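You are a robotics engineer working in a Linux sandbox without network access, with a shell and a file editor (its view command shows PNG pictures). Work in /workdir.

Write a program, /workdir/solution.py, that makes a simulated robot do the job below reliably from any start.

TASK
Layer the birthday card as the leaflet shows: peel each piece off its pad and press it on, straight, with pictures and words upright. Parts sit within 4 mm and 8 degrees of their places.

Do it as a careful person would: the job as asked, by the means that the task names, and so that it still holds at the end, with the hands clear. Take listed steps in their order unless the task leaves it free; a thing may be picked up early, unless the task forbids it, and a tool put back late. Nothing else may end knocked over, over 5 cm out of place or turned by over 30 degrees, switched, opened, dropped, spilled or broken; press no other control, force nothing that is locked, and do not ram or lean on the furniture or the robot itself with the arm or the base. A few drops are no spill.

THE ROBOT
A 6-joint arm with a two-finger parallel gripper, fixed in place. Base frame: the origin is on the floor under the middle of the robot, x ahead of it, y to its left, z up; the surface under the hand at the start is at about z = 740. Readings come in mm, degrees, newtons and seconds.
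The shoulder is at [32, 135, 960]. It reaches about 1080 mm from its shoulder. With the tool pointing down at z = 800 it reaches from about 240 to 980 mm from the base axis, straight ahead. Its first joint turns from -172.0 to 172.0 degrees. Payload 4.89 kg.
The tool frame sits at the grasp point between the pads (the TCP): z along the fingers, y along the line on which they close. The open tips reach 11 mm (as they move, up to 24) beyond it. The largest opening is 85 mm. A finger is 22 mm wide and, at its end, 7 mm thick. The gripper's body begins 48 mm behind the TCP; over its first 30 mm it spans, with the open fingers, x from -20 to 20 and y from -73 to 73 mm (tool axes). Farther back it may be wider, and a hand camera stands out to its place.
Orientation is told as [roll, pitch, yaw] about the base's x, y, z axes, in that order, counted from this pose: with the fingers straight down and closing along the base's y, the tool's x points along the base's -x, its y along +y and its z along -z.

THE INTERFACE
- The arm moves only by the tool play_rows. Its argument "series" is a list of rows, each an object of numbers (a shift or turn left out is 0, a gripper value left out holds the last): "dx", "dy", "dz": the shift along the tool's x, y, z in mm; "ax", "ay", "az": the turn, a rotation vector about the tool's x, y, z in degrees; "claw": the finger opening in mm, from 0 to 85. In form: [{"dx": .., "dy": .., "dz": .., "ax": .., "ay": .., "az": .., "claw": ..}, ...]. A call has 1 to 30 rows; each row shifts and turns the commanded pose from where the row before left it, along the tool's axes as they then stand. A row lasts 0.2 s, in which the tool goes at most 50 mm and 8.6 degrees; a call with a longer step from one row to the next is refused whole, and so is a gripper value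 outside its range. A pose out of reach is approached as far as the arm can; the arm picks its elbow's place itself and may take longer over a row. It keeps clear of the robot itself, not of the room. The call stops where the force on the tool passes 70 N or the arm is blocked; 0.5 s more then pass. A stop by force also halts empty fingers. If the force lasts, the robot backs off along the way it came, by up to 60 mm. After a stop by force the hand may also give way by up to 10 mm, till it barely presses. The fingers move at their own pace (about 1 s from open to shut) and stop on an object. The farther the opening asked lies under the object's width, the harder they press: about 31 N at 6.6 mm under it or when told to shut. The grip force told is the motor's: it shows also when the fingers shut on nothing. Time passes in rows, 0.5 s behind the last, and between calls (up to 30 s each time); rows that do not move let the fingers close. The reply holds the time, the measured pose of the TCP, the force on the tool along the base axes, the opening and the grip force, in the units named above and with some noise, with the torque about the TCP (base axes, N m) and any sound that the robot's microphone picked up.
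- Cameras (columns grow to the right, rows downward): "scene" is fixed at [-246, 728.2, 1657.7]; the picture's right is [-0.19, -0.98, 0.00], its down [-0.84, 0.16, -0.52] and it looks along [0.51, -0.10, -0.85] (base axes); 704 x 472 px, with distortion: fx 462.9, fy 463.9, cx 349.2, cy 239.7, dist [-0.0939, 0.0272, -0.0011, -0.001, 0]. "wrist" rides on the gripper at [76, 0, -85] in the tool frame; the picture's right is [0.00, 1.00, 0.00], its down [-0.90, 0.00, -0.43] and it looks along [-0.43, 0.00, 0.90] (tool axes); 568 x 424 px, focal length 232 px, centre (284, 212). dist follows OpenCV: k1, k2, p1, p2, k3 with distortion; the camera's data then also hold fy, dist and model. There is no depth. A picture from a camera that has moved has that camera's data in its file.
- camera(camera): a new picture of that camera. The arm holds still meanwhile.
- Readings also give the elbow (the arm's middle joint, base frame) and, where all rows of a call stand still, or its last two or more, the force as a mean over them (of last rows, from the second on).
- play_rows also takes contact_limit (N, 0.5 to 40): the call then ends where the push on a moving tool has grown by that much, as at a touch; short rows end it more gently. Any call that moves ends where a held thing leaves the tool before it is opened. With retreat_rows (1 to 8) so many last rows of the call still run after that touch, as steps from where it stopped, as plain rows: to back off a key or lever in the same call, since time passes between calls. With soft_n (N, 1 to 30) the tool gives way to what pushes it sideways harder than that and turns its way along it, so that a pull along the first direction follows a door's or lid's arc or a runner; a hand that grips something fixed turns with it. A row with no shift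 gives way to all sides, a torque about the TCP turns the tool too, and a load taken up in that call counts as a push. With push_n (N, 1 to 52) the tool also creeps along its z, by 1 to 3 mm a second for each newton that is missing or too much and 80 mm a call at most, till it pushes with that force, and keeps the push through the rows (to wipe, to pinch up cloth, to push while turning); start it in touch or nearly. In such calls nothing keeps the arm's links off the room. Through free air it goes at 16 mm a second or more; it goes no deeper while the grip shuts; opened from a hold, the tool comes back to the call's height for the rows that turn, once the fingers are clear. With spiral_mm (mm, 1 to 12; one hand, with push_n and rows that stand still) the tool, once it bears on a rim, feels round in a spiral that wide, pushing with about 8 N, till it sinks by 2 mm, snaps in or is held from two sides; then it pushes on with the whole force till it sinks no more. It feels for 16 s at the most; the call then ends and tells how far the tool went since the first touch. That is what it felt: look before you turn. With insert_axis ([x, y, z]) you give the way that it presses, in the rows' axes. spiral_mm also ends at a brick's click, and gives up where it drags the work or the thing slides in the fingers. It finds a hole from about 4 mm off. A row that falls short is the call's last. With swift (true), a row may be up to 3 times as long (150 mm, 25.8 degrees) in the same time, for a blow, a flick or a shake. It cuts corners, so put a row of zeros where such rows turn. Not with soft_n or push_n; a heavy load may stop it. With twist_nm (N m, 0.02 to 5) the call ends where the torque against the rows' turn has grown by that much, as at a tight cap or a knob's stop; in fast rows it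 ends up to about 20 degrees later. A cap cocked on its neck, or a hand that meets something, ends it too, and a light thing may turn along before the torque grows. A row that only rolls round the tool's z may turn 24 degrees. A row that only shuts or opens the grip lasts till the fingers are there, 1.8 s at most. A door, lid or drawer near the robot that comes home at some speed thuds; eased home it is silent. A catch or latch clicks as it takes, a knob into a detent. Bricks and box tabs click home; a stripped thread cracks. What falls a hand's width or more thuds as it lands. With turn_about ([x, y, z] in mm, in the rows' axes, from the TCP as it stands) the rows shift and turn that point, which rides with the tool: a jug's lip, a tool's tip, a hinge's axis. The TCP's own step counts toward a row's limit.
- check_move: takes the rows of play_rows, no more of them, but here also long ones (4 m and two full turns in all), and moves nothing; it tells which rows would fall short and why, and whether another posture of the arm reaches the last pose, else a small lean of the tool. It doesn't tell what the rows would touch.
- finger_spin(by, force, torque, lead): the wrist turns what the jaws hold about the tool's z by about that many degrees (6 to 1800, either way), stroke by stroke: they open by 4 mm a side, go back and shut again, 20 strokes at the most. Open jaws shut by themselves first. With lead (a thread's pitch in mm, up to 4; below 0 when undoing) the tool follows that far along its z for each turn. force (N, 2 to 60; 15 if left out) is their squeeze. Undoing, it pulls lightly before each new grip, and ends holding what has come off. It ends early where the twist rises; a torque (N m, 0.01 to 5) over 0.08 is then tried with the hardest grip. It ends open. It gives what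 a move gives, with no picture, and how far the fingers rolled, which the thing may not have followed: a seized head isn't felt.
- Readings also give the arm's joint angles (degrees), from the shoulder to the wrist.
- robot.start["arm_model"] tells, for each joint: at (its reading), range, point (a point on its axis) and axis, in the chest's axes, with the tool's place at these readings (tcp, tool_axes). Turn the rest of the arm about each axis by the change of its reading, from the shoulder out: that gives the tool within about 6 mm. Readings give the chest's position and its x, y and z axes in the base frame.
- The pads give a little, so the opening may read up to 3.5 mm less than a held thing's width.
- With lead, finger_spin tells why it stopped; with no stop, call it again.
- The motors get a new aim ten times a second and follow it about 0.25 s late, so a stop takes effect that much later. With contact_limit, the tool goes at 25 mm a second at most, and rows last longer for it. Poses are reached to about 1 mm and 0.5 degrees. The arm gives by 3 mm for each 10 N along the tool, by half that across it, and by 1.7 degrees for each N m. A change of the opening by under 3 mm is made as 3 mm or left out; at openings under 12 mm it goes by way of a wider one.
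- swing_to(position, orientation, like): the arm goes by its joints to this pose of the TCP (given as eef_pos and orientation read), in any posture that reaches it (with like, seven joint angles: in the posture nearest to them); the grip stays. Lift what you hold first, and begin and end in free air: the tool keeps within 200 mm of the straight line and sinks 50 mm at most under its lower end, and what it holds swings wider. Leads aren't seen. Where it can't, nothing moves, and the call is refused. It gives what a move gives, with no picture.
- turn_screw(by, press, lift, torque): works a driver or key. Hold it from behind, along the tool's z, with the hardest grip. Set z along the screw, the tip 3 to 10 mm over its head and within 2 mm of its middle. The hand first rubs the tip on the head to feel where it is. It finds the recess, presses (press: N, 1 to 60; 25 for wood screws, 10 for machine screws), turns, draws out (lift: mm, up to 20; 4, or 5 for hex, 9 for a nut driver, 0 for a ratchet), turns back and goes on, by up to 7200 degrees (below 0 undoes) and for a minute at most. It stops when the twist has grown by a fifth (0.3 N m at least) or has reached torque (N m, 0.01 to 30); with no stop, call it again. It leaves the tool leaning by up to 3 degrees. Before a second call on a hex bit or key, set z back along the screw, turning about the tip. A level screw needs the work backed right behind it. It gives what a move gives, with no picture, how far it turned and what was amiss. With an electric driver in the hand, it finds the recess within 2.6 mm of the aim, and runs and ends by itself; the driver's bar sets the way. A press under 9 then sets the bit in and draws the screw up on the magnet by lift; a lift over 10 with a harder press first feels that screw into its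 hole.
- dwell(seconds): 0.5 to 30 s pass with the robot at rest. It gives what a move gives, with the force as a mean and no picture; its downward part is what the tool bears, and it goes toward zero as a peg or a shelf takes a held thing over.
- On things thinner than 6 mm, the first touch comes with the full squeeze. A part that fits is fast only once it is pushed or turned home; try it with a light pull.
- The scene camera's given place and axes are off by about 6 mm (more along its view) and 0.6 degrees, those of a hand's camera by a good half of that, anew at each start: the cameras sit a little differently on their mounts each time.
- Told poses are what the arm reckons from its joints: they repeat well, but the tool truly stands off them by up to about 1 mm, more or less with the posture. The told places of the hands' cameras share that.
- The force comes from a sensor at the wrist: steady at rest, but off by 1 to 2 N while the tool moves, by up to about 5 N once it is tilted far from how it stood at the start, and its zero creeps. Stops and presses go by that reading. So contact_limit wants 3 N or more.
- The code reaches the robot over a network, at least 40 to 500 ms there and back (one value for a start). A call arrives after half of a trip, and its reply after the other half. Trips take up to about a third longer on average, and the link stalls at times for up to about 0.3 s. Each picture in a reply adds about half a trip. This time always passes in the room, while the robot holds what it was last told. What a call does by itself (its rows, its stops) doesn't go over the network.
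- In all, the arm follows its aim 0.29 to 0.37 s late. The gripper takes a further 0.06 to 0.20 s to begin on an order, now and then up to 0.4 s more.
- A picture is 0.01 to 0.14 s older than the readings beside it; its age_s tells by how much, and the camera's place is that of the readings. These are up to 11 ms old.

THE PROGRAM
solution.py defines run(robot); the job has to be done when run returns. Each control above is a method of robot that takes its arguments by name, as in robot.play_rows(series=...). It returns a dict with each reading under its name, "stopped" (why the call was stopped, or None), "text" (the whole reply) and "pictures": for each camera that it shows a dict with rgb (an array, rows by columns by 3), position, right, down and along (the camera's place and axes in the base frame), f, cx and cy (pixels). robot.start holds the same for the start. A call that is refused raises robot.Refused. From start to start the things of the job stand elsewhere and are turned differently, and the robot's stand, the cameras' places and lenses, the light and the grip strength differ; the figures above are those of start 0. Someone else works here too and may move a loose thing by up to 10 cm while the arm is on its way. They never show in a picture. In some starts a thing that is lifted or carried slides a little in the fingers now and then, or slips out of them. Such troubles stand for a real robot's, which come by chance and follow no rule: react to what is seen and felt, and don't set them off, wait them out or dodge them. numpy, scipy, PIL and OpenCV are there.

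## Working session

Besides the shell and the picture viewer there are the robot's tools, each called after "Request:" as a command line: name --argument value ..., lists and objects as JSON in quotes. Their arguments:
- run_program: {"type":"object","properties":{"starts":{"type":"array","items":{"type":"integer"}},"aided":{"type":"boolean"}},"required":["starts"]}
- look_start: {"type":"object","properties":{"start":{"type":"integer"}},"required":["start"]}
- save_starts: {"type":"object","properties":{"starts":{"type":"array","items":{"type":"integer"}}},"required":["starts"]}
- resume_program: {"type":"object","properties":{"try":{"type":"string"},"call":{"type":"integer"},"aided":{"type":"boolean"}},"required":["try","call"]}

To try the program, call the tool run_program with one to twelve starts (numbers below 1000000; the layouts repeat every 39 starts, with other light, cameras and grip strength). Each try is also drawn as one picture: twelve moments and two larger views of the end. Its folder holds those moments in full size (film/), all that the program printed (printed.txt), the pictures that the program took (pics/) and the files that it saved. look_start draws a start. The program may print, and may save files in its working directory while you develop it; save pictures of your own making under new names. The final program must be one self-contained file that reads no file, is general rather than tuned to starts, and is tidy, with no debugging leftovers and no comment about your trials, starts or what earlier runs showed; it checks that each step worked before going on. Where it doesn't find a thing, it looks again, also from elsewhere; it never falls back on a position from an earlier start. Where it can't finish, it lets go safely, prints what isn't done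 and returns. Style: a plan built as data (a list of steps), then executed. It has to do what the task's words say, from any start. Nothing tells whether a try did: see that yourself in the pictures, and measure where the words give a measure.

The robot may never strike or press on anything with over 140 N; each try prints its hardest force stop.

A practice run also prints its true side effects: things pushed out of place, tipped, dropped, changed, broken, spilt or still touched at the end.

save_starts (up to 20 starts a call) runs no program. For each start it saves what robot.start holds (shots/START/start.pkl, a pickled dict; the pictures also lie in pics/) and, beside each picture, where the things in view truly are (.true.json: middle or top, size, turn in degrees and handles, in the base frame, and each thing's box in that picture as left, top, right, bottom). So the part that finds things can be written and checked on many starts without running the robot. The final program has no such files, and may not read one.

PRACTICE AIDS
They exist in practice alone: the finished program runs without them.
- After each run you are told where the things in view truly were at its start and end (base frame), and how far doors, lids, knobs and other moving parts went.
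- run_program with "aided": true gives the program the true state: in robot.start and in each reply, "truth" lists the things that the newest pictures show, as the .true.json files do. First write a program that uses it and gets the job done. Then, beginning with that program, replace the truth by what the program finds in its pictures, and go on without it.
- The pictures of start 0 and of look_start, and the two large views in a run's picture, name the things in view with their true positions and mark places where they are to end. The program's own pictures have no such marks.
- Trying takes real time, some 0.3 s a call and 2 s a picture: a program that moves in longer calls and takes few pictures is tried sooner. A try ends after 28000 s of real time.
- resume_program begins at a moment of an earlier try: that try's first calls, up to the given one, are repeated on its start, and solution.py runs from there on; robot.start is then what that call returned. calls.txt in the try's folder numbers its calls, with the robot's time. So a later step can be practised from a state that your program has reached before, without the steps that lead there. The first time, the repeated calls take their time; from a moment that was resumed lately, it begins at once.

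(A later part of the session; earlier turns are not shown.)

```bash
cd /workdir; cat > tmp/leaf.py <<'E'
import pickle, json, numpy as np, cv2
# triangulate the leaflet's corners from two starts with the same layout
def ray(p,uv):
    K=np.array([[p['f'],0,p['cx']],[0,p['fy'],p['cy']],[0,0,1]])
    x,y=cv2.undistortPoints(np.array([[uv]],float),K,np.array(p['dist'],float))[0,0]
    d=p['right']*x+p['down']*y+p['along'];return p['position'],d/np.linalg.norm(d)
k=2112/2036
a=pickle.load(open('shots/1/start.pkl','rb'))['pictures']['scene'];b=pickle.load(open('shots/11/start.pkl','rb'))['pictures']['scene']
A=[(737,218),(842,90),(853,308)];B=[(1770,1419),(1931,1512),(1716,1533)]
c=np.array([318,714.]);u=np.array([.7071,-.7071]);v=np.array([.7071,.7071])
for p,q in zip(A,B):
    r=[ray(a,(p[0]*k-704,p[1]*k)),ray(b,(q[0]*k-1408,q[1]*k-1416))]
    M=sum(np.eye(3)-np.outer(d,d) for o,d in r);y=sum((np.eye(3)-np.outer(d,d))@o for o,d in r)
    X=np.linalg.solve(M,y);print(X,(X[:2]-c)@u,(X[:2]-c)@v)
E
python3 tmp/leaf.py
cat > tmp/base.py <<'E'
import pickle
import numpy as np
from scipy.spatial.transform import Rotation as Rot
DOWN=np.diag([-1.,1.,-1.])
def rot_of(o): return Rot.from_euler('xyz',o,degrees=True).as_matrix()@DOWN
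class Arm:
    def __init__(s,robot):
        s.r=robot; s.last=robot.start; s.n=0
    def pose(s): return np.array(s.last['eef_pos'],float),rot_of(s.last['orientation'])
    def rows(s,p,R,step=45,claw=None):
        p0,R0=s.pose()
        rv=Rot.from_matrix(R0.T@R).as_rotvec()
        n=int(max(1,np.ceil(np.linalg.norm(p-p0)/step),np.ceil(np.degrees(np.linalg.norm(rv))/8)))
        out=[]
        for i in range(n):
            Ri=R0@Rot.from_rotvec(rv*i/n).as_matrix()
            d=Ri.T@(p-p0)/n; a=np.degrees(rv)/n
            row=dict(zip(('dx','dy','dz','ax','ay','az'),map(float,(*d,*a))))
            if claw is not None: row['claw']=float(claw)
            out.append(row)
        return out
    def play(s,rows,tag='',**kw):
        for i in range(0,len(rows),30):
            s.last=s.r.play_rows(series=rows[i:i+30],**kw)
            l=s.last
            print(tag,'t',l['t'],l['eef_pos'],l['orientation'],'F',l['contact_force'],'T',l['torque'],'op',l['opening'],l['grasp_force'],l['stopped'],list(l.get('pictures',{})))
            if l['stopped']: break
        return s.last
    def go(s,p,R,step=45,claw=None,tag='',**kw):
        return s.play(s.rows(np.array(p,float),R,step,claw),tag,**kw)
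    def pic(s,name,cam='wrist'):
        r=s.r.camera(camera=cam)
        pickle.dump(dict(pic=r['pictures'][cam],last={k:v for k,v in s.last.items() if k!='pictures'},truth=r.get('truth')),open(f'{s.n:02d}_{name}.pkl','wb')); s.n+=1
        return r
E
cat tmp/base.py > solution.py; cat >> solution.py <<'E'
def run(robot):
    a=Arm(robot)
    f=[t for t in robot.start['truth'] if 'foil' in t['name']][0] if isinstance(robot.start['truth'],list) else None
    print(robot.start['truth'])
    y=f['yaw']; u=np.array([np.cos(np.radians(y)),np.sin(np.radians(y)),0]); v=np.array([-u[1],u[0],0])
    c=np.array(f['centre'])+75*u-90*v; c[2]=0
    P=lambda a,b,z: c+a*u+b*v+[0,0,z]
    R=rot_of([0,0,y+90])
    a.go(P(0,-100,1000),R); print(a.last['text']); r=a.pic('over'); print(r['text'],r.keys())
    a.go(P(0,-40,850),R); a.pic('card')
    a.go(P(0,-30,800),R); a.pic('card2')
    a.go(P(0,-30,850),rot_of([0,25,y+90])); a.pic('card3')
    Rl=rot_of([0,-45,y+90])
    a.go(P(0,0,900),Rl); a.pic('leaf')
    for uu in (-110,0,110):
        a.go(P(uu,120,900),Rl); a.pic('leaf')
    for uu in (110,0,-110):
        a.go(P(uu,130,840),Rl); a.pic('leaf')
    a.go(P(0,0,900),R)
    for uu,vv in ((-175,-70),(-175,30),(-75,90),(75,90),(175,30),(255,30),(335,30),(315,-70),(205,-70)):
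        a.go(P(uu,vv,815),R); a.pic('piece')
    a.go(P(0,-100,1000),R)
E
```

```text
[ 417.03182286 1110.35252859  999.96804512] -210.2354710179617 350.2862749132671
[ 708.19072744  810.26251978 1001.33807814] 207.83663564044824 343.9710911098136
[ 310.3924782  1008.38255888  741.88406666] -213.53718604984232 202.77862872381831
```

```bash
cd /workdir; python3 - <<'E'
s=open('solution.py').read()
old=s[s.index("    Rl=rot_of"):s.index("    a.go(P(0,0,900),R)\n")]
new='''    Rl=rot_of([0,-35,y+90])
    a.go(P(0,130,940),Rl); a.pic('leaf')
    for k,zz in enumerate((930,860,790)):
        for uu in (-140,0,140)[::(-1)**k]:
            a.go(P(uu,203+(zz-742)*.562-45,zz+35),Rl); a.pic('leaf')
'''
open('solution.py','w').write(s.replace(old,new))
E
```

```text
(no output)
```

Request:
run_program --starts '[30]' --aided true

```text
start 30: the program ran to its end; ended at 44 s after 48 calls; force stops 0; side effects: none; picture: runs/004_start30/film.png
truly, at the start (base frame, mm): floral mat middle [560.0, 355.0, 766.0], turned -90.0 degrees; dandelion tile middle [660.0, 355.0, 766.0], turned -90.0 degrees; floral mat middle [560.0, 437.0, 766.0], turned -90.0 degrees; dandelion tile middle [660.0, 437.0, 766.0], turned -90.0 degrees; floral mat middle [560.0, 519.0, 766.0], turned -90.0 degrees; dandelion tile middle [660.0, 519.0, 766.0], turned -90.0 degrees; mug topper middle [660.0, -75.0, 766.0], turned -90.0 degrees; purple butterfly topper middle [660.0, 5.0, 766.0], turned -90.0 degrees; yellow butterfly topper middle [660.0, -155.0, 766.0], turned -90.0 degrees; champagne foil strip middle [720.0, 255.0, 766.0], turned -90.0 degrees; sentiment strip middle [720.0, 105.0, 766.0], turned -90.0 degrees; paper rose middle [560.0, 5.0, 769.0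], turned -90.0 degrees; paper rose middle [560.0, -55.0, 769.0], turned -90.0 degrees; resin bow middle [560.0, -135.0, 768.0], turned -90.0 degrees
truly, at the end (base frame, mm): floral mat middle [560.0, 355.0, 766.0], turned -90.0 degrees; dandelion tile middle [660.0, 355.0, 766.0], turned -90.0 degrees; floral mat middle [560.0, 437.0, 766.0], turned -90.0 degrees; dandelion tile middle [660.0, 437.0, 766.0], turned -90.0 degrees; floral mat middle [560.0, 519.0, 766.0], turned -90.0 degrees; dandelion tile middle [660.0, 519.0, 766.0], turned -90.0 degrees; mug topper middle [660.0, -75.0, 766.0], turned -90.0 degrees; purple butterfly topper middle [660.0, 5.0, 766.0], turned -90.0 degrees; yellow butterfly topper middle [660.0, -155.0, 766.0], turned -90.0 degrees; champagne foil strip middle [720.0, 255.0, 766.0], turned -90.0 degrees; sentiment strip middle [720.0, 105.0, 766.0], turned -90.0 degrees; paper rose middle [560.0, 5.0, 769.0], turned -90.0 degrees; paper rose middle [560.0, -55.0, 769.0], turned -90.0 degrees; resin bow middle [560.0, -135.0, 768.0], turned -90.0 degrees; penciled card blank middle [575.0, 180.0, 760.0], turned -90.0 degrees; card making board middle [630.0, 180.0, 752.0], turned -90.0 degrees
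.6, 179.3, 800.4] [0.2, 0.0, 0.0] F [-0.7, 0.9, 0.8] T [-0.13, -0.1, 0.02] op 85.2 0.0 None []
 t 7.8 [599.6, 180.5, 849.6] [0.0, 24.5, 0.0] F [0.1, 0.9, -0.8] T [-0.08, 0.08, 0.03] op 85.2 0.1 None []
 t 10.3 [760.9, 179.4, 940.2] [-0.1, -34.7, -0.1] F [-1.9, 0.6, 0.4] T [-0.1, -0.2, -0.04] op 85.2 0.0 None []
 t 12.4 [892.8, 321.2, 964.3] [-0.1, -34.8, 0.3] F [-1.9, -0.4, 1.0] T [0.03, -0.15, 0.04] op 85.2 0.1 None []
 t 14.2 [893.6, 179.6, 965.2] [0.2, -35.2, -0.2] F [-1.4, 0.0, 1.2] T [-0.02, -0.05, 0.01] op 85.2 0.1 None []
 t 15.9 [893.5, 39.4, 965.1] [0.3, -35.2, -0.3] F [-1.2, 0.0, 1.6] T [-0.02, 0.02, 0.01] op 85.2 0.0 None []
 t 17.2 [854.7, 39.9, 895.5] [-0.1, -34.9, -0.1] F [-1.2, 0.4, 0.7] T [-0.05, -0.07, 0.0] op 85.2 0.0 None []
 t 18.9 [853.2, 179.8, 893.8] [-0.2, -34.7, 0.5] F [-1.5, 0.0, 1.1] T [-0.01, -0.1, 0.01] op 85.2 0.1 None []
 t 20.7 [854.8, 320.1, 894.7] [-0.4, -35.3, 0.0] F [-1.6, -0.3, 1.0] T [0.03, -0.1, 0.06] op 85.2 0.0 None []
 t 22.0 [814.5, 320.4, 825.8] [0.2, -35.2, -0.3] F [-1.5, 0.0, 1.0] T [-0.01, -0.08, 0.02] op 85.2 0.1 None []
 t 23.7 [815.9, 179.6, 824.4] [0.0, -34.8, 0.4] F [-1.5, 0.2, 0.9] T [-0.06, -0.08, -0.01] op 85.2 0.0 None []
 t 25.4 [814.7, 40.2, 824.7] [0.0, -34.8, -0.1] F [-1.4, 0.5, 0.4] T [-0.07, -0.11, -0.03] op 85.2 0.1 None []
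 t 27.6 [629.5, 180.0, 900.1] [-0.1, -0.5, -0.2] F [-0.5, 0.2, 0.8] T [0.0, -0.06, 0.0] op 85.2 0.2 None []
 t 29.3 [558.3, 355.1, 815.8] [0.0, 0.2, 0.2] F [-0.2, 0.2, 0.6] T [-0.01, -0.02, 0.01] op 85.2 0.0 None []
 t 30.9 [660.7, 354.9, 814.8] [0.2, 0.3, 0.2] F [-0.3, 0.5, 0.9] T [-0.09, -0.04, 0.01] op 85.2 0.1 None []
 t 32.5 [719.7, 254.4, 815.3] [-0.1, 0.0, -0.1] F [-1.0, 0.2, 0.7] T [-0.02, -0.13, 0.0] op 85.2 0.0 None []
 t 34.3 [719.3, 105.4, 814.6] [0.3, -0.1, -0.1] F [0.0, 0.2, 0.1] T [-0.03, 0.02, 0.01] op 85.2 0.0 None []
 t 35.8 [659.9, 5.0, 815.6] [-0.3, -0.2, -0.1] F [-0.4, -0.1, 0.3] T [0.02, -0.04, 0.0] op 85.2 0.1 None []
 t 37.1 [660.5, -75.0, 815.2] [0.1, 0.1, -0.1] F [-0.2, 0.6, -0.1] T [-0.1, -0.02, -0.01] op 85.2 0.1 None []
 t 38.5 [660.4, -155.2, 814.8] [0.2, 0.2, -0.1] F [0.2, 1.0, 0.8] T [-0.16, 0.05, 0.0] op 85.2 0.0 None []
 t 40.0 [559.5, -134.7, 814.6] [0.0, -0.1, 0.5] F [0.4, 0.3, 0.2] T [-0.03, 0.07, 0.0] op 85.2 0.0 None []
 t 41.5 [560.8, -25.1, 814.7] [-0.6, -0.2, -0.1] F [-0.3, 0.1, 0.2] T [0.0, -0.06, 0.01] op 85.2 0.1 None []
 t 43.8 [530.5, 179.2, 1001.0] [0.3, 0.2, -0.1] F [-0.2, 0.4, 0.5] T [-0.04, -0.03, -0.01] op 85.2 0.1 None []
```

```bash
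cd /workdir; ls runs/004_start30 runs/004_start30/*/; sed -n 2,40p runs/004_start30/printed.txt | cut -c1-400; head runs/004_start30/calls.txt | cut -c1-300
```

```text
runs/004_start30:
00_over.pkl
01_card.pkl
02_card2.pkl
03_card3.pkl
04_leaf.pkl
05_leaf.pkl
06_leaf.pkl
07_leaf.pkl
08_leaf.pkl
09_leaf.pkl
10_leaf.pkl
11_leaf.pkl
12_leaf.pkl
13_leaf.pkl
14_piece.pkl
15_piece.pkl
16_piece.pkl
17_piece.pkl
18_piece.pkl
19_piece.pkl
20_piece.pkl
21_piece.pkl
22_piece.pkl
calls.txt
film
film.png
pics
printed.txt
solution.py

runs/004_start30/film/:
00_0s.png
01_6s.png
02_6s.png
03_12s.png
04_19s.png
05_25s.png
06_25s.png
07_31s.png
08_36s.png
09_42s.png
10_42s.png
11_44s.png

runs/004_start30/pics/:
000_scene.json
000_scene.png
000_wrist.json
000_wrist.png
002_wrist.json
002_wrist.png
004_wrist.json
004_wrist.png
007_wrist.json
007_wrist.png
009_wrist.json
009_wrist.png
011_wrist.json
011_wrist.png
014_wrist.json
014_wrist.png
016_wrist.json
016_wrist.png
018_wrist.json
018_wrist.png
020_wrist.json
020_wrist.png
023_wrist.json
023_wrist.png
025_wrist.json
025_wrist.png
027_wrist.json
027_wrist.png
029_wrist.json
029_wrist.png
032_wrist.json
032_wrist.png
035_wrist.json
035_wrist.png
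038_wrist.json
038_wrist.png
040_wrist.json
040_wrist.png
042_wrist.json
042_wrist.png
044_wrist.json
044_wrist.png
047_wrist.json
047_wrist.png
049_wrist.json
049_wrist.png
051_wrist.json
051_wrist.png
054_wrist.json
054_wrist.png
 t 2.9 [530.4, 180.6, 1001.1] [-0.1, 0.1, 0.0] F [-0.2, 0.2, 0.6] T [-0.02, -0.05, 0.0] op 85.2 0.1 None []
t: 2.9
eef_pos: [530.4, 180.6, 1001.1]
orientation: [-0.1, 0.1, 0.0]
contact_force: [-0.2, 0.2, 0.6]
torque: [-0.02, -0.05, 0.0]
opening: 85.2
grasp_force: 0.1
joint angles: [5.6, 2.8, 0.0, 108.3, 111.0, 90.1, 5.7]
elbow: [80.1, 9.0, 1384.9]
joints allow a turn about the tool's z of: [170.0, -180.0]
chest position: [-0.1, 0.1, 959.8]
chest axes: [[1.0, 0.0001, 0.0], [-0.0001, 1.0, 0.0], [0.0, 0.0, 1.0]]
taken dict_keys(['stopped', 'text', 'taken', 'truth', 'pictures'])
 t 4.7 [589.7, 180.3, 849.7] [0.0, 0.1, 0.0] F [0.0, 0.9, 0.0] T [-0.11, -0.01, 0.02] op 85.2 0.0 None []
 t 6.1 [600.6, 179.3, 800.4] [0.2, 0.0, 0.0] F [-0.7, 0.9, 0.8] T [-0.13, -0.1, 0.02] op 85.2 0.0 None []
 t 7.8 [599.6, 180.5, 849.6] [0.0, 24.5, 0.0] F [0.1, 0.9, -0.8] T [-0.08, 0.08, 0.03] op 85.2 0.1 None []
 t 10.3 [760.9, 179.4, 940.2] [-0.1, -34.7, -0.1] F [-1.9, 0.6, 0.4] T [-0.1, -0.2, -0.04] op 85.2 0.0 None []
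 t 12.4 [892.8, 321.2, 964.3] [-0.1, -34.8, 0.3] F [-1.9, -0.4, 1.0] T [0.03, -0.15, 0.04] op 85.2 0.1 None []
 t 14.2 [893.6, 179.6, 965.2] [0.2, -35.2, -0.2] F [-1.4, 0.0, 1.2] T [-0.02, -0.05, 0.01] op 85.2 0.1 None []
 t 15.9 [893.5, 39.4, 965.1] [0.3, -35.2, -0.3] F [-1.2, 0.0, 1.6] T [-0.02, 0.02, 0.01] op 85.2 0.0 None []
 t 17.2 [854.7, 39.9, 895.5] [-0.1, -34.9, -0.1] F [-1.2, 0.4, 0.7] T [-0.05, -0.07, 0.0] op 85.2 0.0 None []
 t 18.9 [853.2, 179.8, 893.8] [-0.2, -34.7, 0.5] F [-1.5, 0.0, 1.1] T [-0.01, -0.1, 0.01] op 85.2 0.1 None []
 t 20.7 [854.8, 320.1, 894.7] [-0.4, -35.3, 0.0] F [-1.6, -0.3, 1.0] T [0.03, -0.1, 0.06] op 85.2 0.0 None []
 t 22.0 [814.5, 320.4, 825.8] [0.2, -35.2, -0.3] F [-1.5, 0.0, 1.0] T [-0.01, -0.08, 0.02] op 85.2 0.1 None []
 t 23.7 [815.9, 179.6, 824.4] [0.0, -34.8, 0.4] F [-1.5, 0.2, 0.9] T [-0.06, -0.08, -0.01] op 85.2 0.0 None []
 t 25.4 [814.7, 40.2, 824.7] [0.0, -34.8, -0.1] F [-1.4, 0.5, 0.4] T [-0.07, -0.11, -0.03] op 85.2 0.1 None []
 t 27.6 [629.5, 180.0, 900.1] [-0.1, -0.5, -0.2] F [-0.5, 0.2, 0.8] T [0.0, -0.06, 0.0] op 85.2 0.2 None []
 t 29.3 [558.3, 355.1, 815.8] [0.0, 0.2, 0.2] F [-0.2, 0.2, 0.6] T [-0.01, -0.02, 0.01] op 85.2 0.0 None []
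 t 30.9 [660.7, 354.9, 814.8] [0.2, 0.3, 0.2] F [-0.3, 0.5, 0.9] T [-0.09, -0.04, 0.01] op 85.2 0.1 None []
 t 32.5 [719.7, 254.4, 815.3] [-0.1, 0.0, -0.1] F [-1.0, 0.2, 0.7] T [-0.02, -0.13, 0.0] op 85.2 0.0 None []
 t 34.3 [719.3, 105.4, 814.6] [0.3, -0.1, -0.1] F [0.0, 0.2, 0.1] T [-0.03, 0.02, 0.01] op 85.2 0.0 None []
 t 35.8 [659.9, 5.0, 815.6] [-0.3, -0.2, -0.1] F [-0.4, -0.1, 0.3] T [0.02, -0.04, 0.0] op 85.2 0.1 None []
 t 37.1 [660.5, -75.0, 815.2] [0.1, 0.1, -0.1] F [-0.2, 0.6, -0.1] T [-0.1, -0.02, -0.01] op 85.2 0.1 None []
 t 38.5 [660.4, -155.2, 814.8] [0.2, 0.2, -0.1] F [0.2, 1.0, 0.8] T [-0.16, 0.05, 0.0] op 85.2 0.0 None []
 t 40.0 [559.5, -134.7, 814.6] [0.0, -0.1, 0.5] F [0.4, 0.3, 0.2] T [-0.03, 0.07, 0.0] op 85.2 0.0 None []
 t 41.5 [560.8, -25.1, 814.7] [-0.6, -0.2, -0.1] F [-0.3, 0.1, 0.2] T [0.0, -0.06, 0.01] op 85.2 0.1 None []
 t 43.8 [530.5, 179.2, 1001.0] [0.3, 0.2, -0.1] F [-0.2, 0.4, 0.5] T [-0.04, -0.03, -0.01] op 85.2 0.1 None []
1 2.9 s play_rows
2 3.0 s camera
3 4.7 s play_rows
4 4.8 s camera
5 6.1 s play_rows
6 6.2 s camera
7 7.8 s play_rows
8 7.9 s camera
9 10.3 s play_rows
10 10.4 s camera
```

```bash
cd /workdir; cat > tmp/v.py <<'E'
import pickle,glob,numpy as np,cv2
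def load(f): return pickle.load(open(f,'rb'))
def proj(p,X):
    d=np.asarray(X,float)-p['position'];z=d@p['along']
    return np.stack([p['cx']+p['f']*(d@p['right'])/z,p['cy']+p['f']*(d@p['down'])/z],-1)
def ortho(p,c,u,v,w,h,s):
    a=(np.arange(int(w*s))+.5)/s-w/2;b=h/2-(np.arange(int(h*s))+.5)/s
    X=np.array(c,float)+a[None,:,None]*np.array(u)+b[:,None,None]*np.array(v)
    m=proj(p,X).astype(np.float32)
    return cv2.remap(p['rgb'],m[...,0],m[...,1],cv2.INTER_CUBIC)
def save(n,im): cv2.imwrite(n,np.ascontiguousarray(im[...,::-1]) if im.ndim==3 else im)
def grid(g,n):
    g=list(g)
    while len(g)%n: g.append(g[0]*0)
    return np.vstack([np.hstack(g[i:i+n]) for i in range(0,len(g),n)])
E
cat > tmp/b.py <<'E'
from v import *
F=sorted(glob.glob('../runs/004_start30/*.pkl'))
P=[load(f)['pic'] for f in F]
up=np.array([.49,0,.872])
g=[]
for k,zz in enumerate((930,860,790)):
    row=[]
    for j,uu in enumerate((-140,0,140)[::(-1)**k]):
        row.append(ortho(P[5+3*k+j],[630+203+(zz-742)*.562,180-uu,zz],[0,-1,0],up,160,115,4))
    g+=row[::(-1)**k]
save('leaf.png',grid(g,3))
save('card.png',grid([cv2.resize(p['rgb'],None,fx=1.6,fy=1.6,interpolation=cv2.INTER_CUBIC) for p in P[:4]],2))
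save('pieces.png',grid([p['rgb'] for p in P[14:]],3))
E
cd tmp; python3 b.py
```

```text
(no output)
```

View /workdir/tmp/leaf.png

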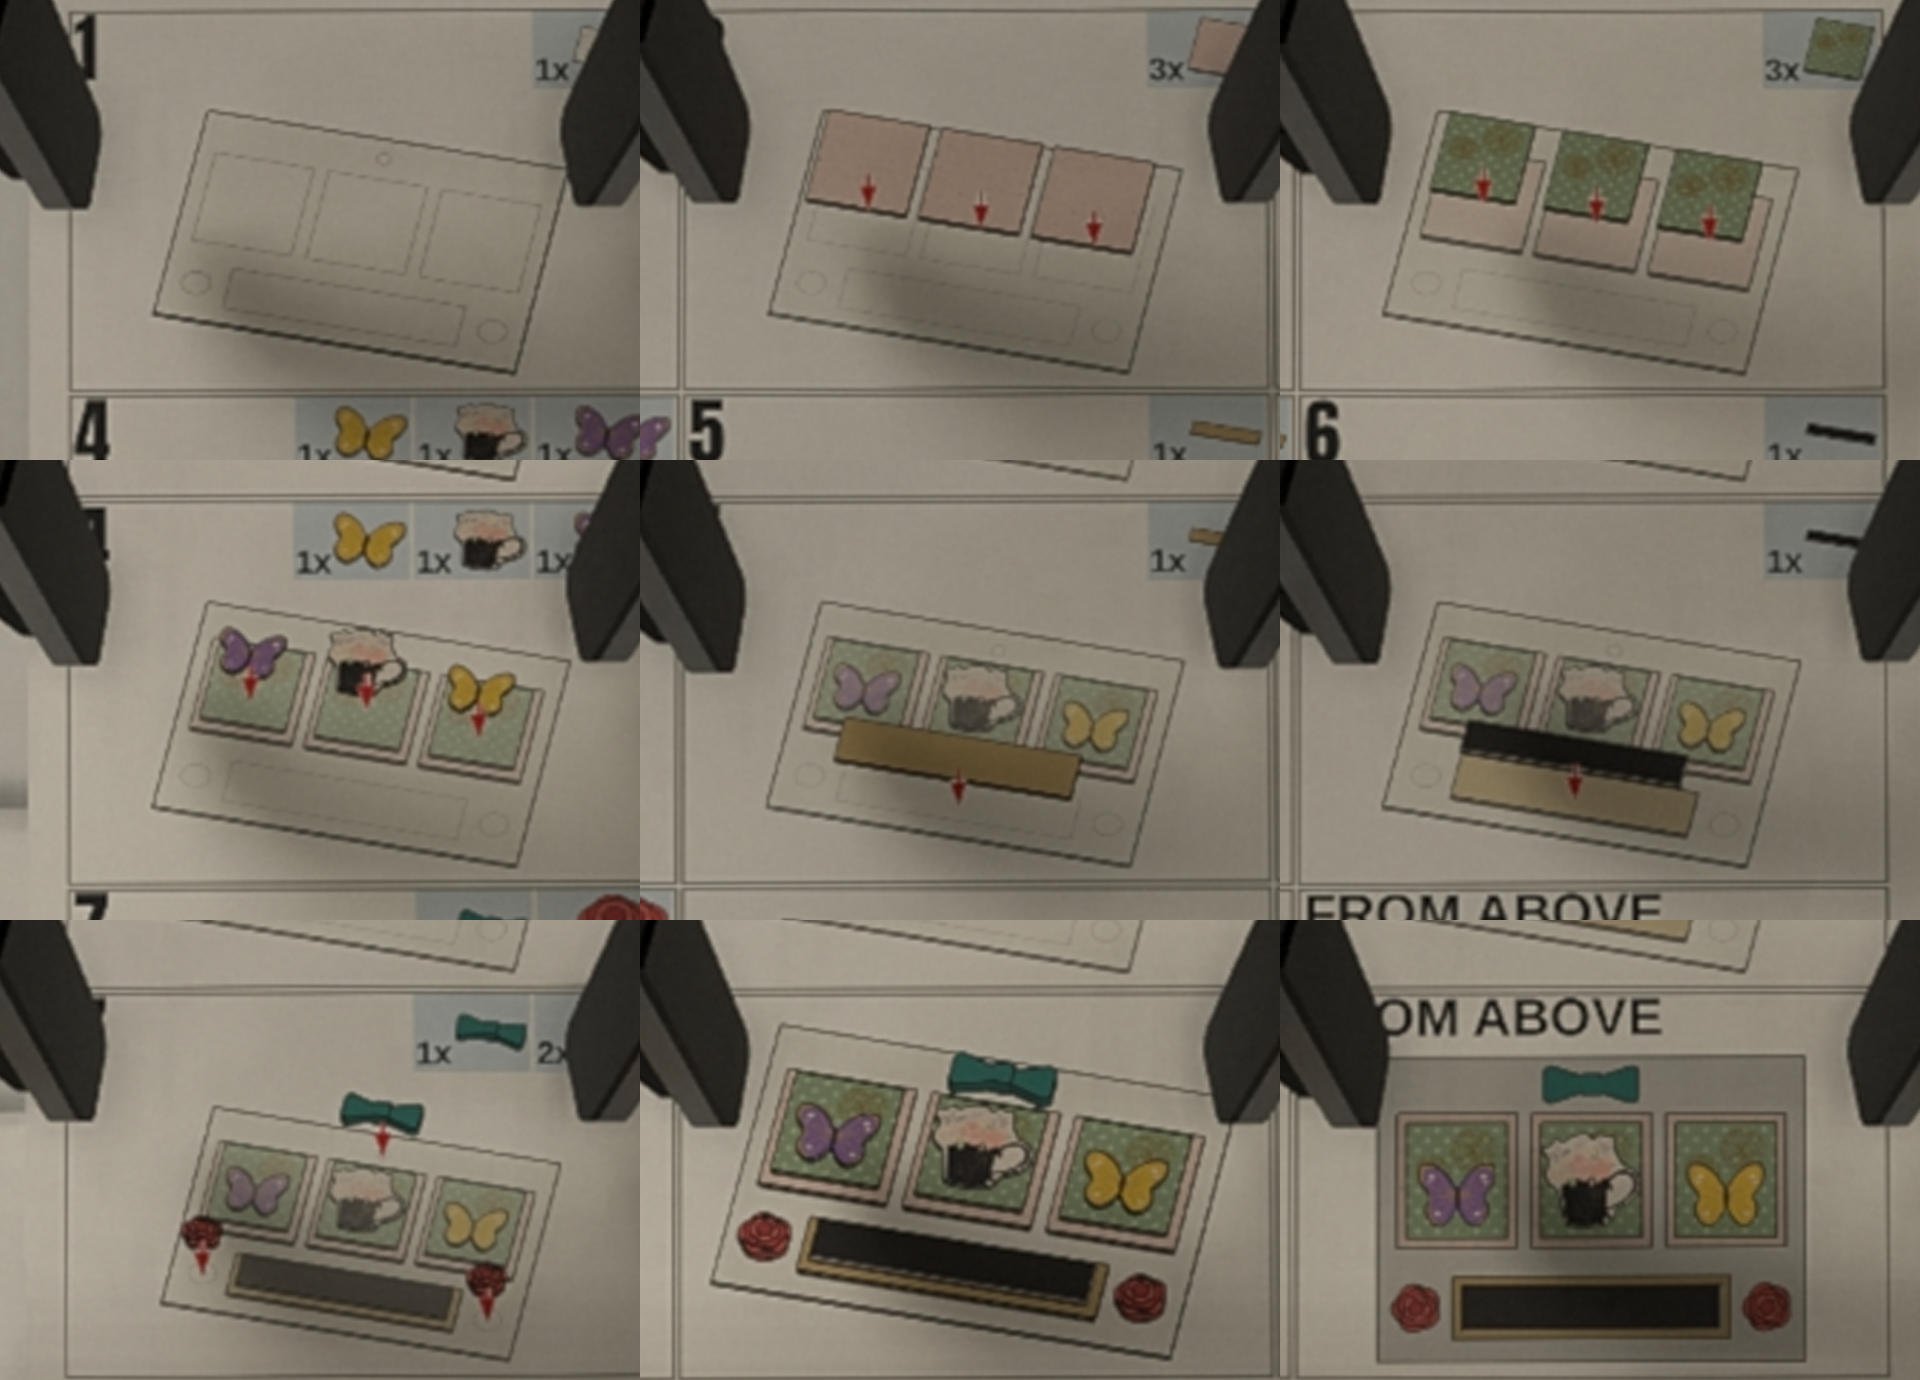

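View /workdir/tmp/card.png

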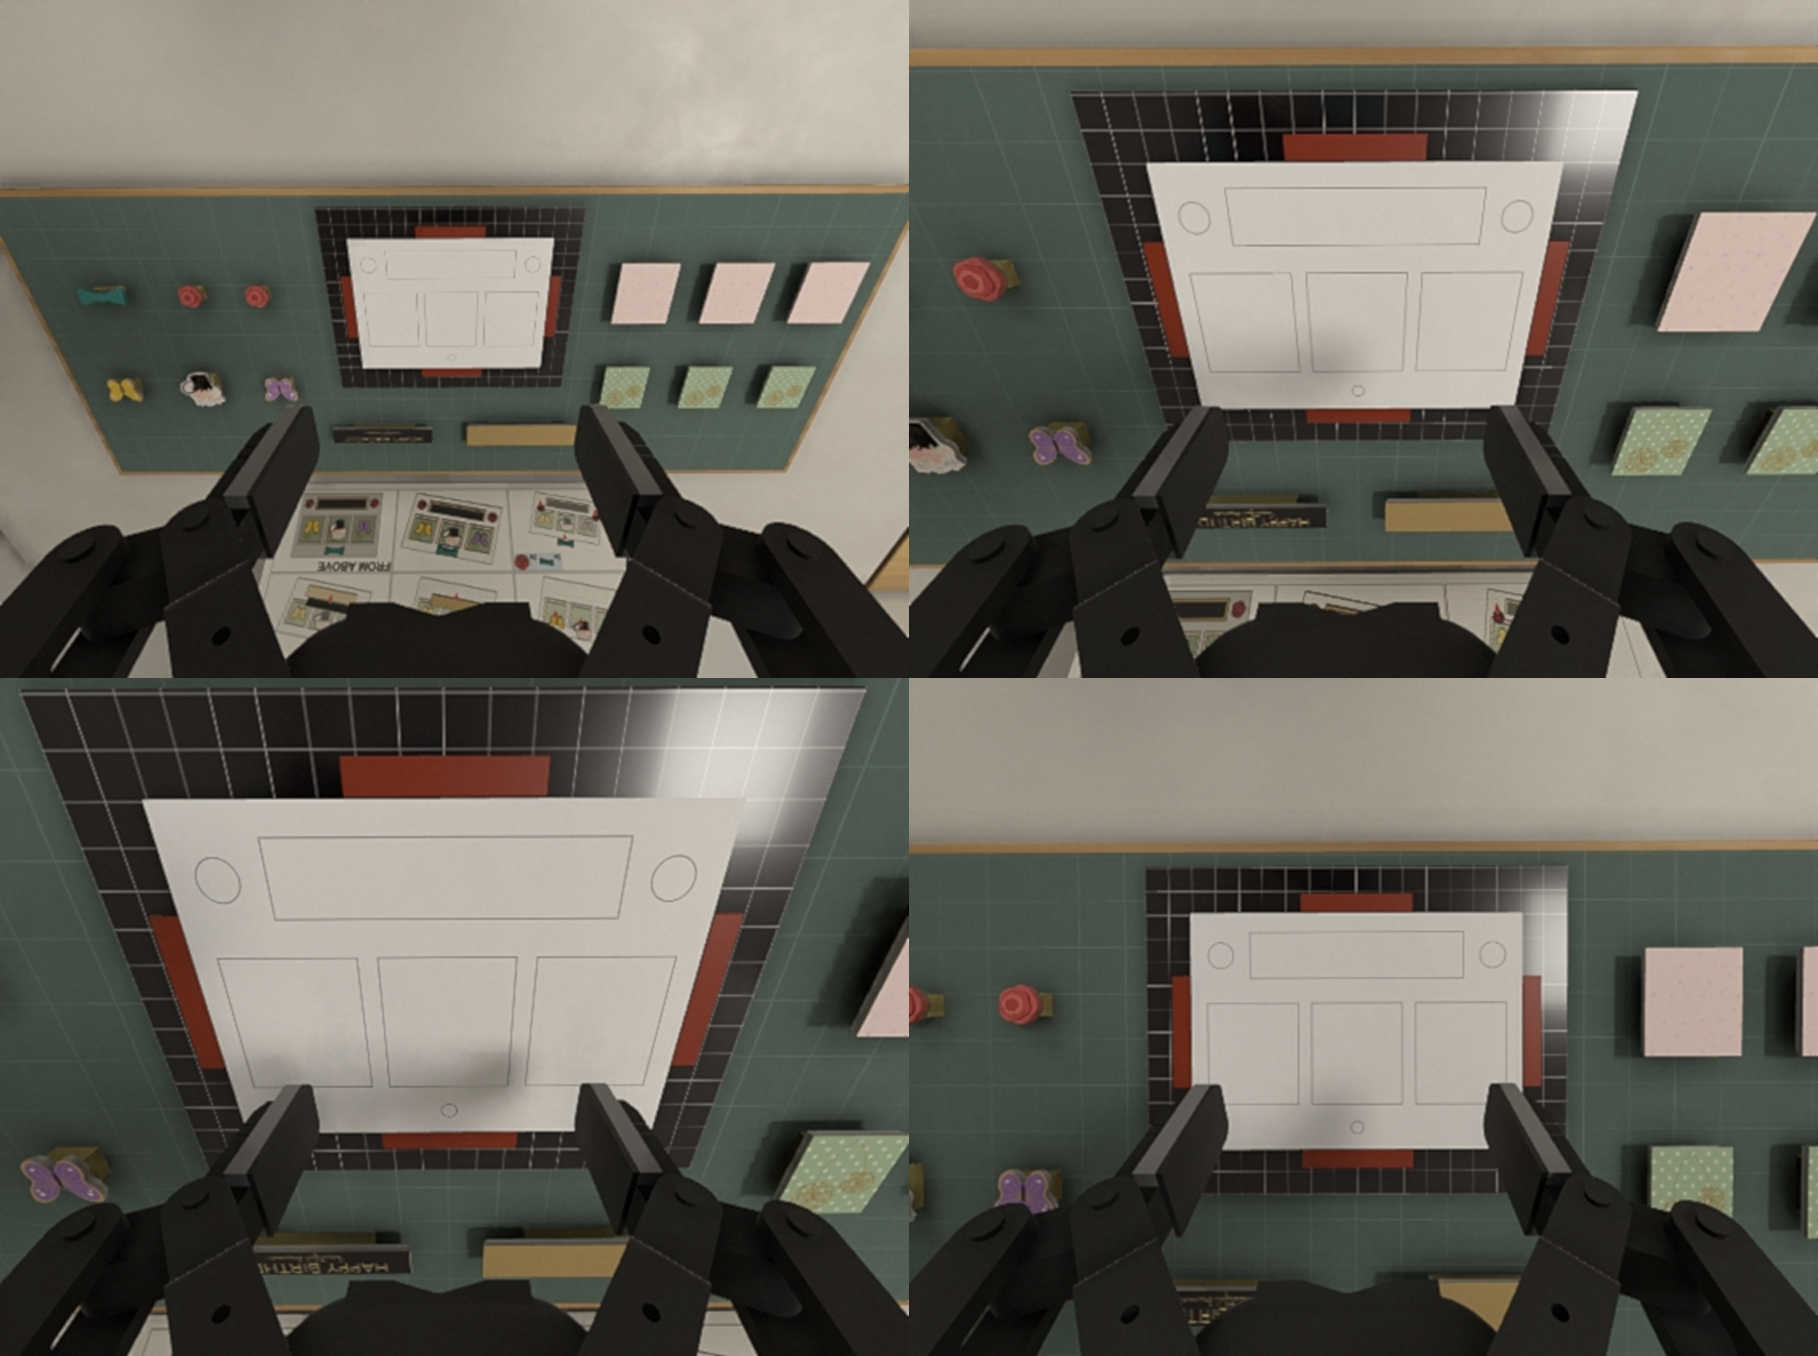

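View /workdir/tmp/pieces.png

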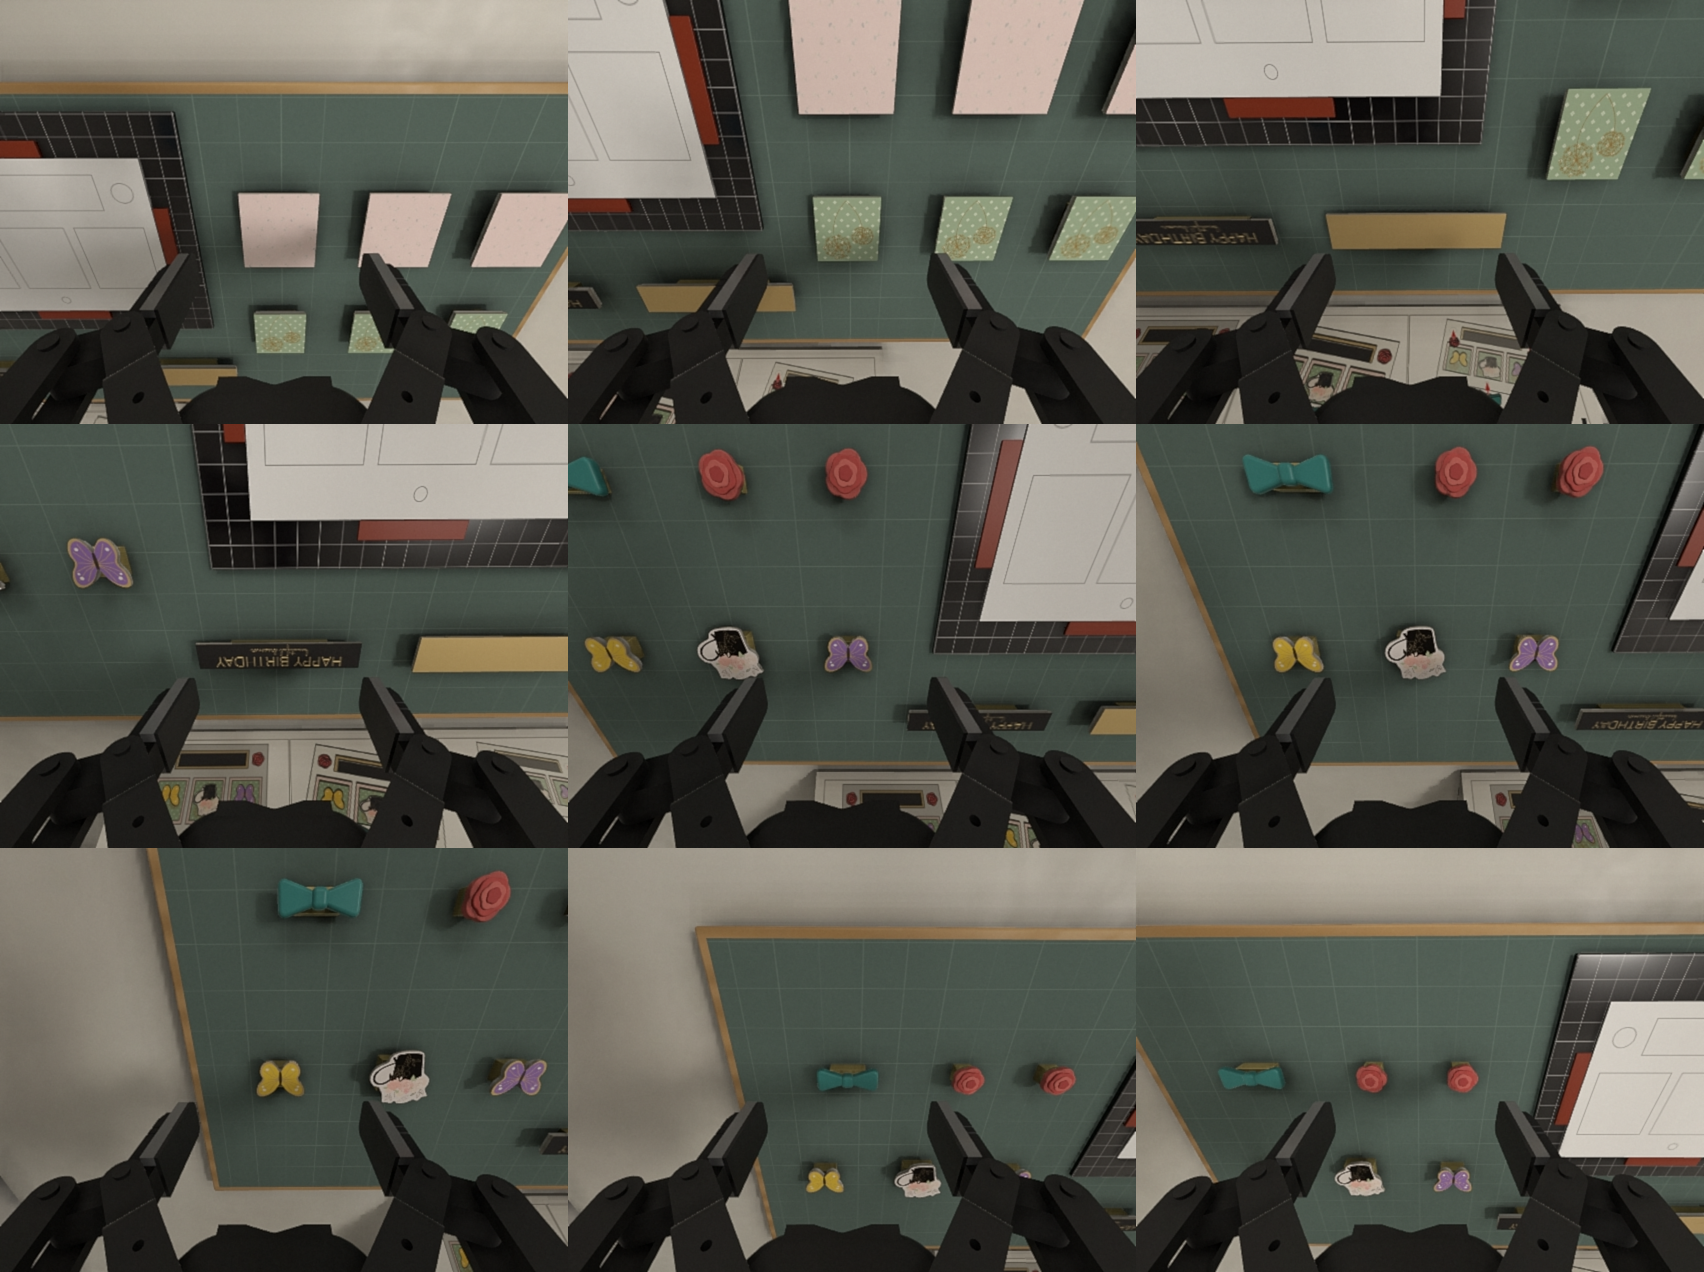

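```bash
cd /workdir/tmp; cat > c.py <<'E'
from v import *
F=sorted(glob.glob('../runs/004_start30/*.pkl'))
P=[load(f)['pic'] for f in F]
up=np.array([.49,0,.872])
im=ortho(P[13],[630+203+(790-742)*.562,180-140,790],[0,-1,0],up,160,115,8)
src=np.float32([[1379-1280,1056-920],[1805-1280,1056-920],[1806-1280,1361-920],[1378-1280,1361-920]])*2
s=8
dst=np.float32([[0,0],[178,0],[178,127],[0,127]])*s+[11*s,6.5*s]
w=cv2.warpPerspective(im,cv2.getPerspectiveTransform(src,np.float32(dst)),(200*s,140*s),flags=cv2.INTER_CUBIC)
w=np.clip(w*1.6,0,255).astype(np.uint8)
def gr(w):
    w=w.copy()
    for x in range(-100,101,10):
        for y in range(-70,71,10):
            cv2.circle(w,((x+100)*s,(70-y)*s),2,(0,0,255),-1)
    return w
save('above.png',gr(w)); save('above_raw.png',w)
save('cardo.png',gr(ortho(P[1],[575,180,761],[0,-1,0],[1,0,0],200,140,8)))
E
python3 c.py
```

```text
(no output)
```

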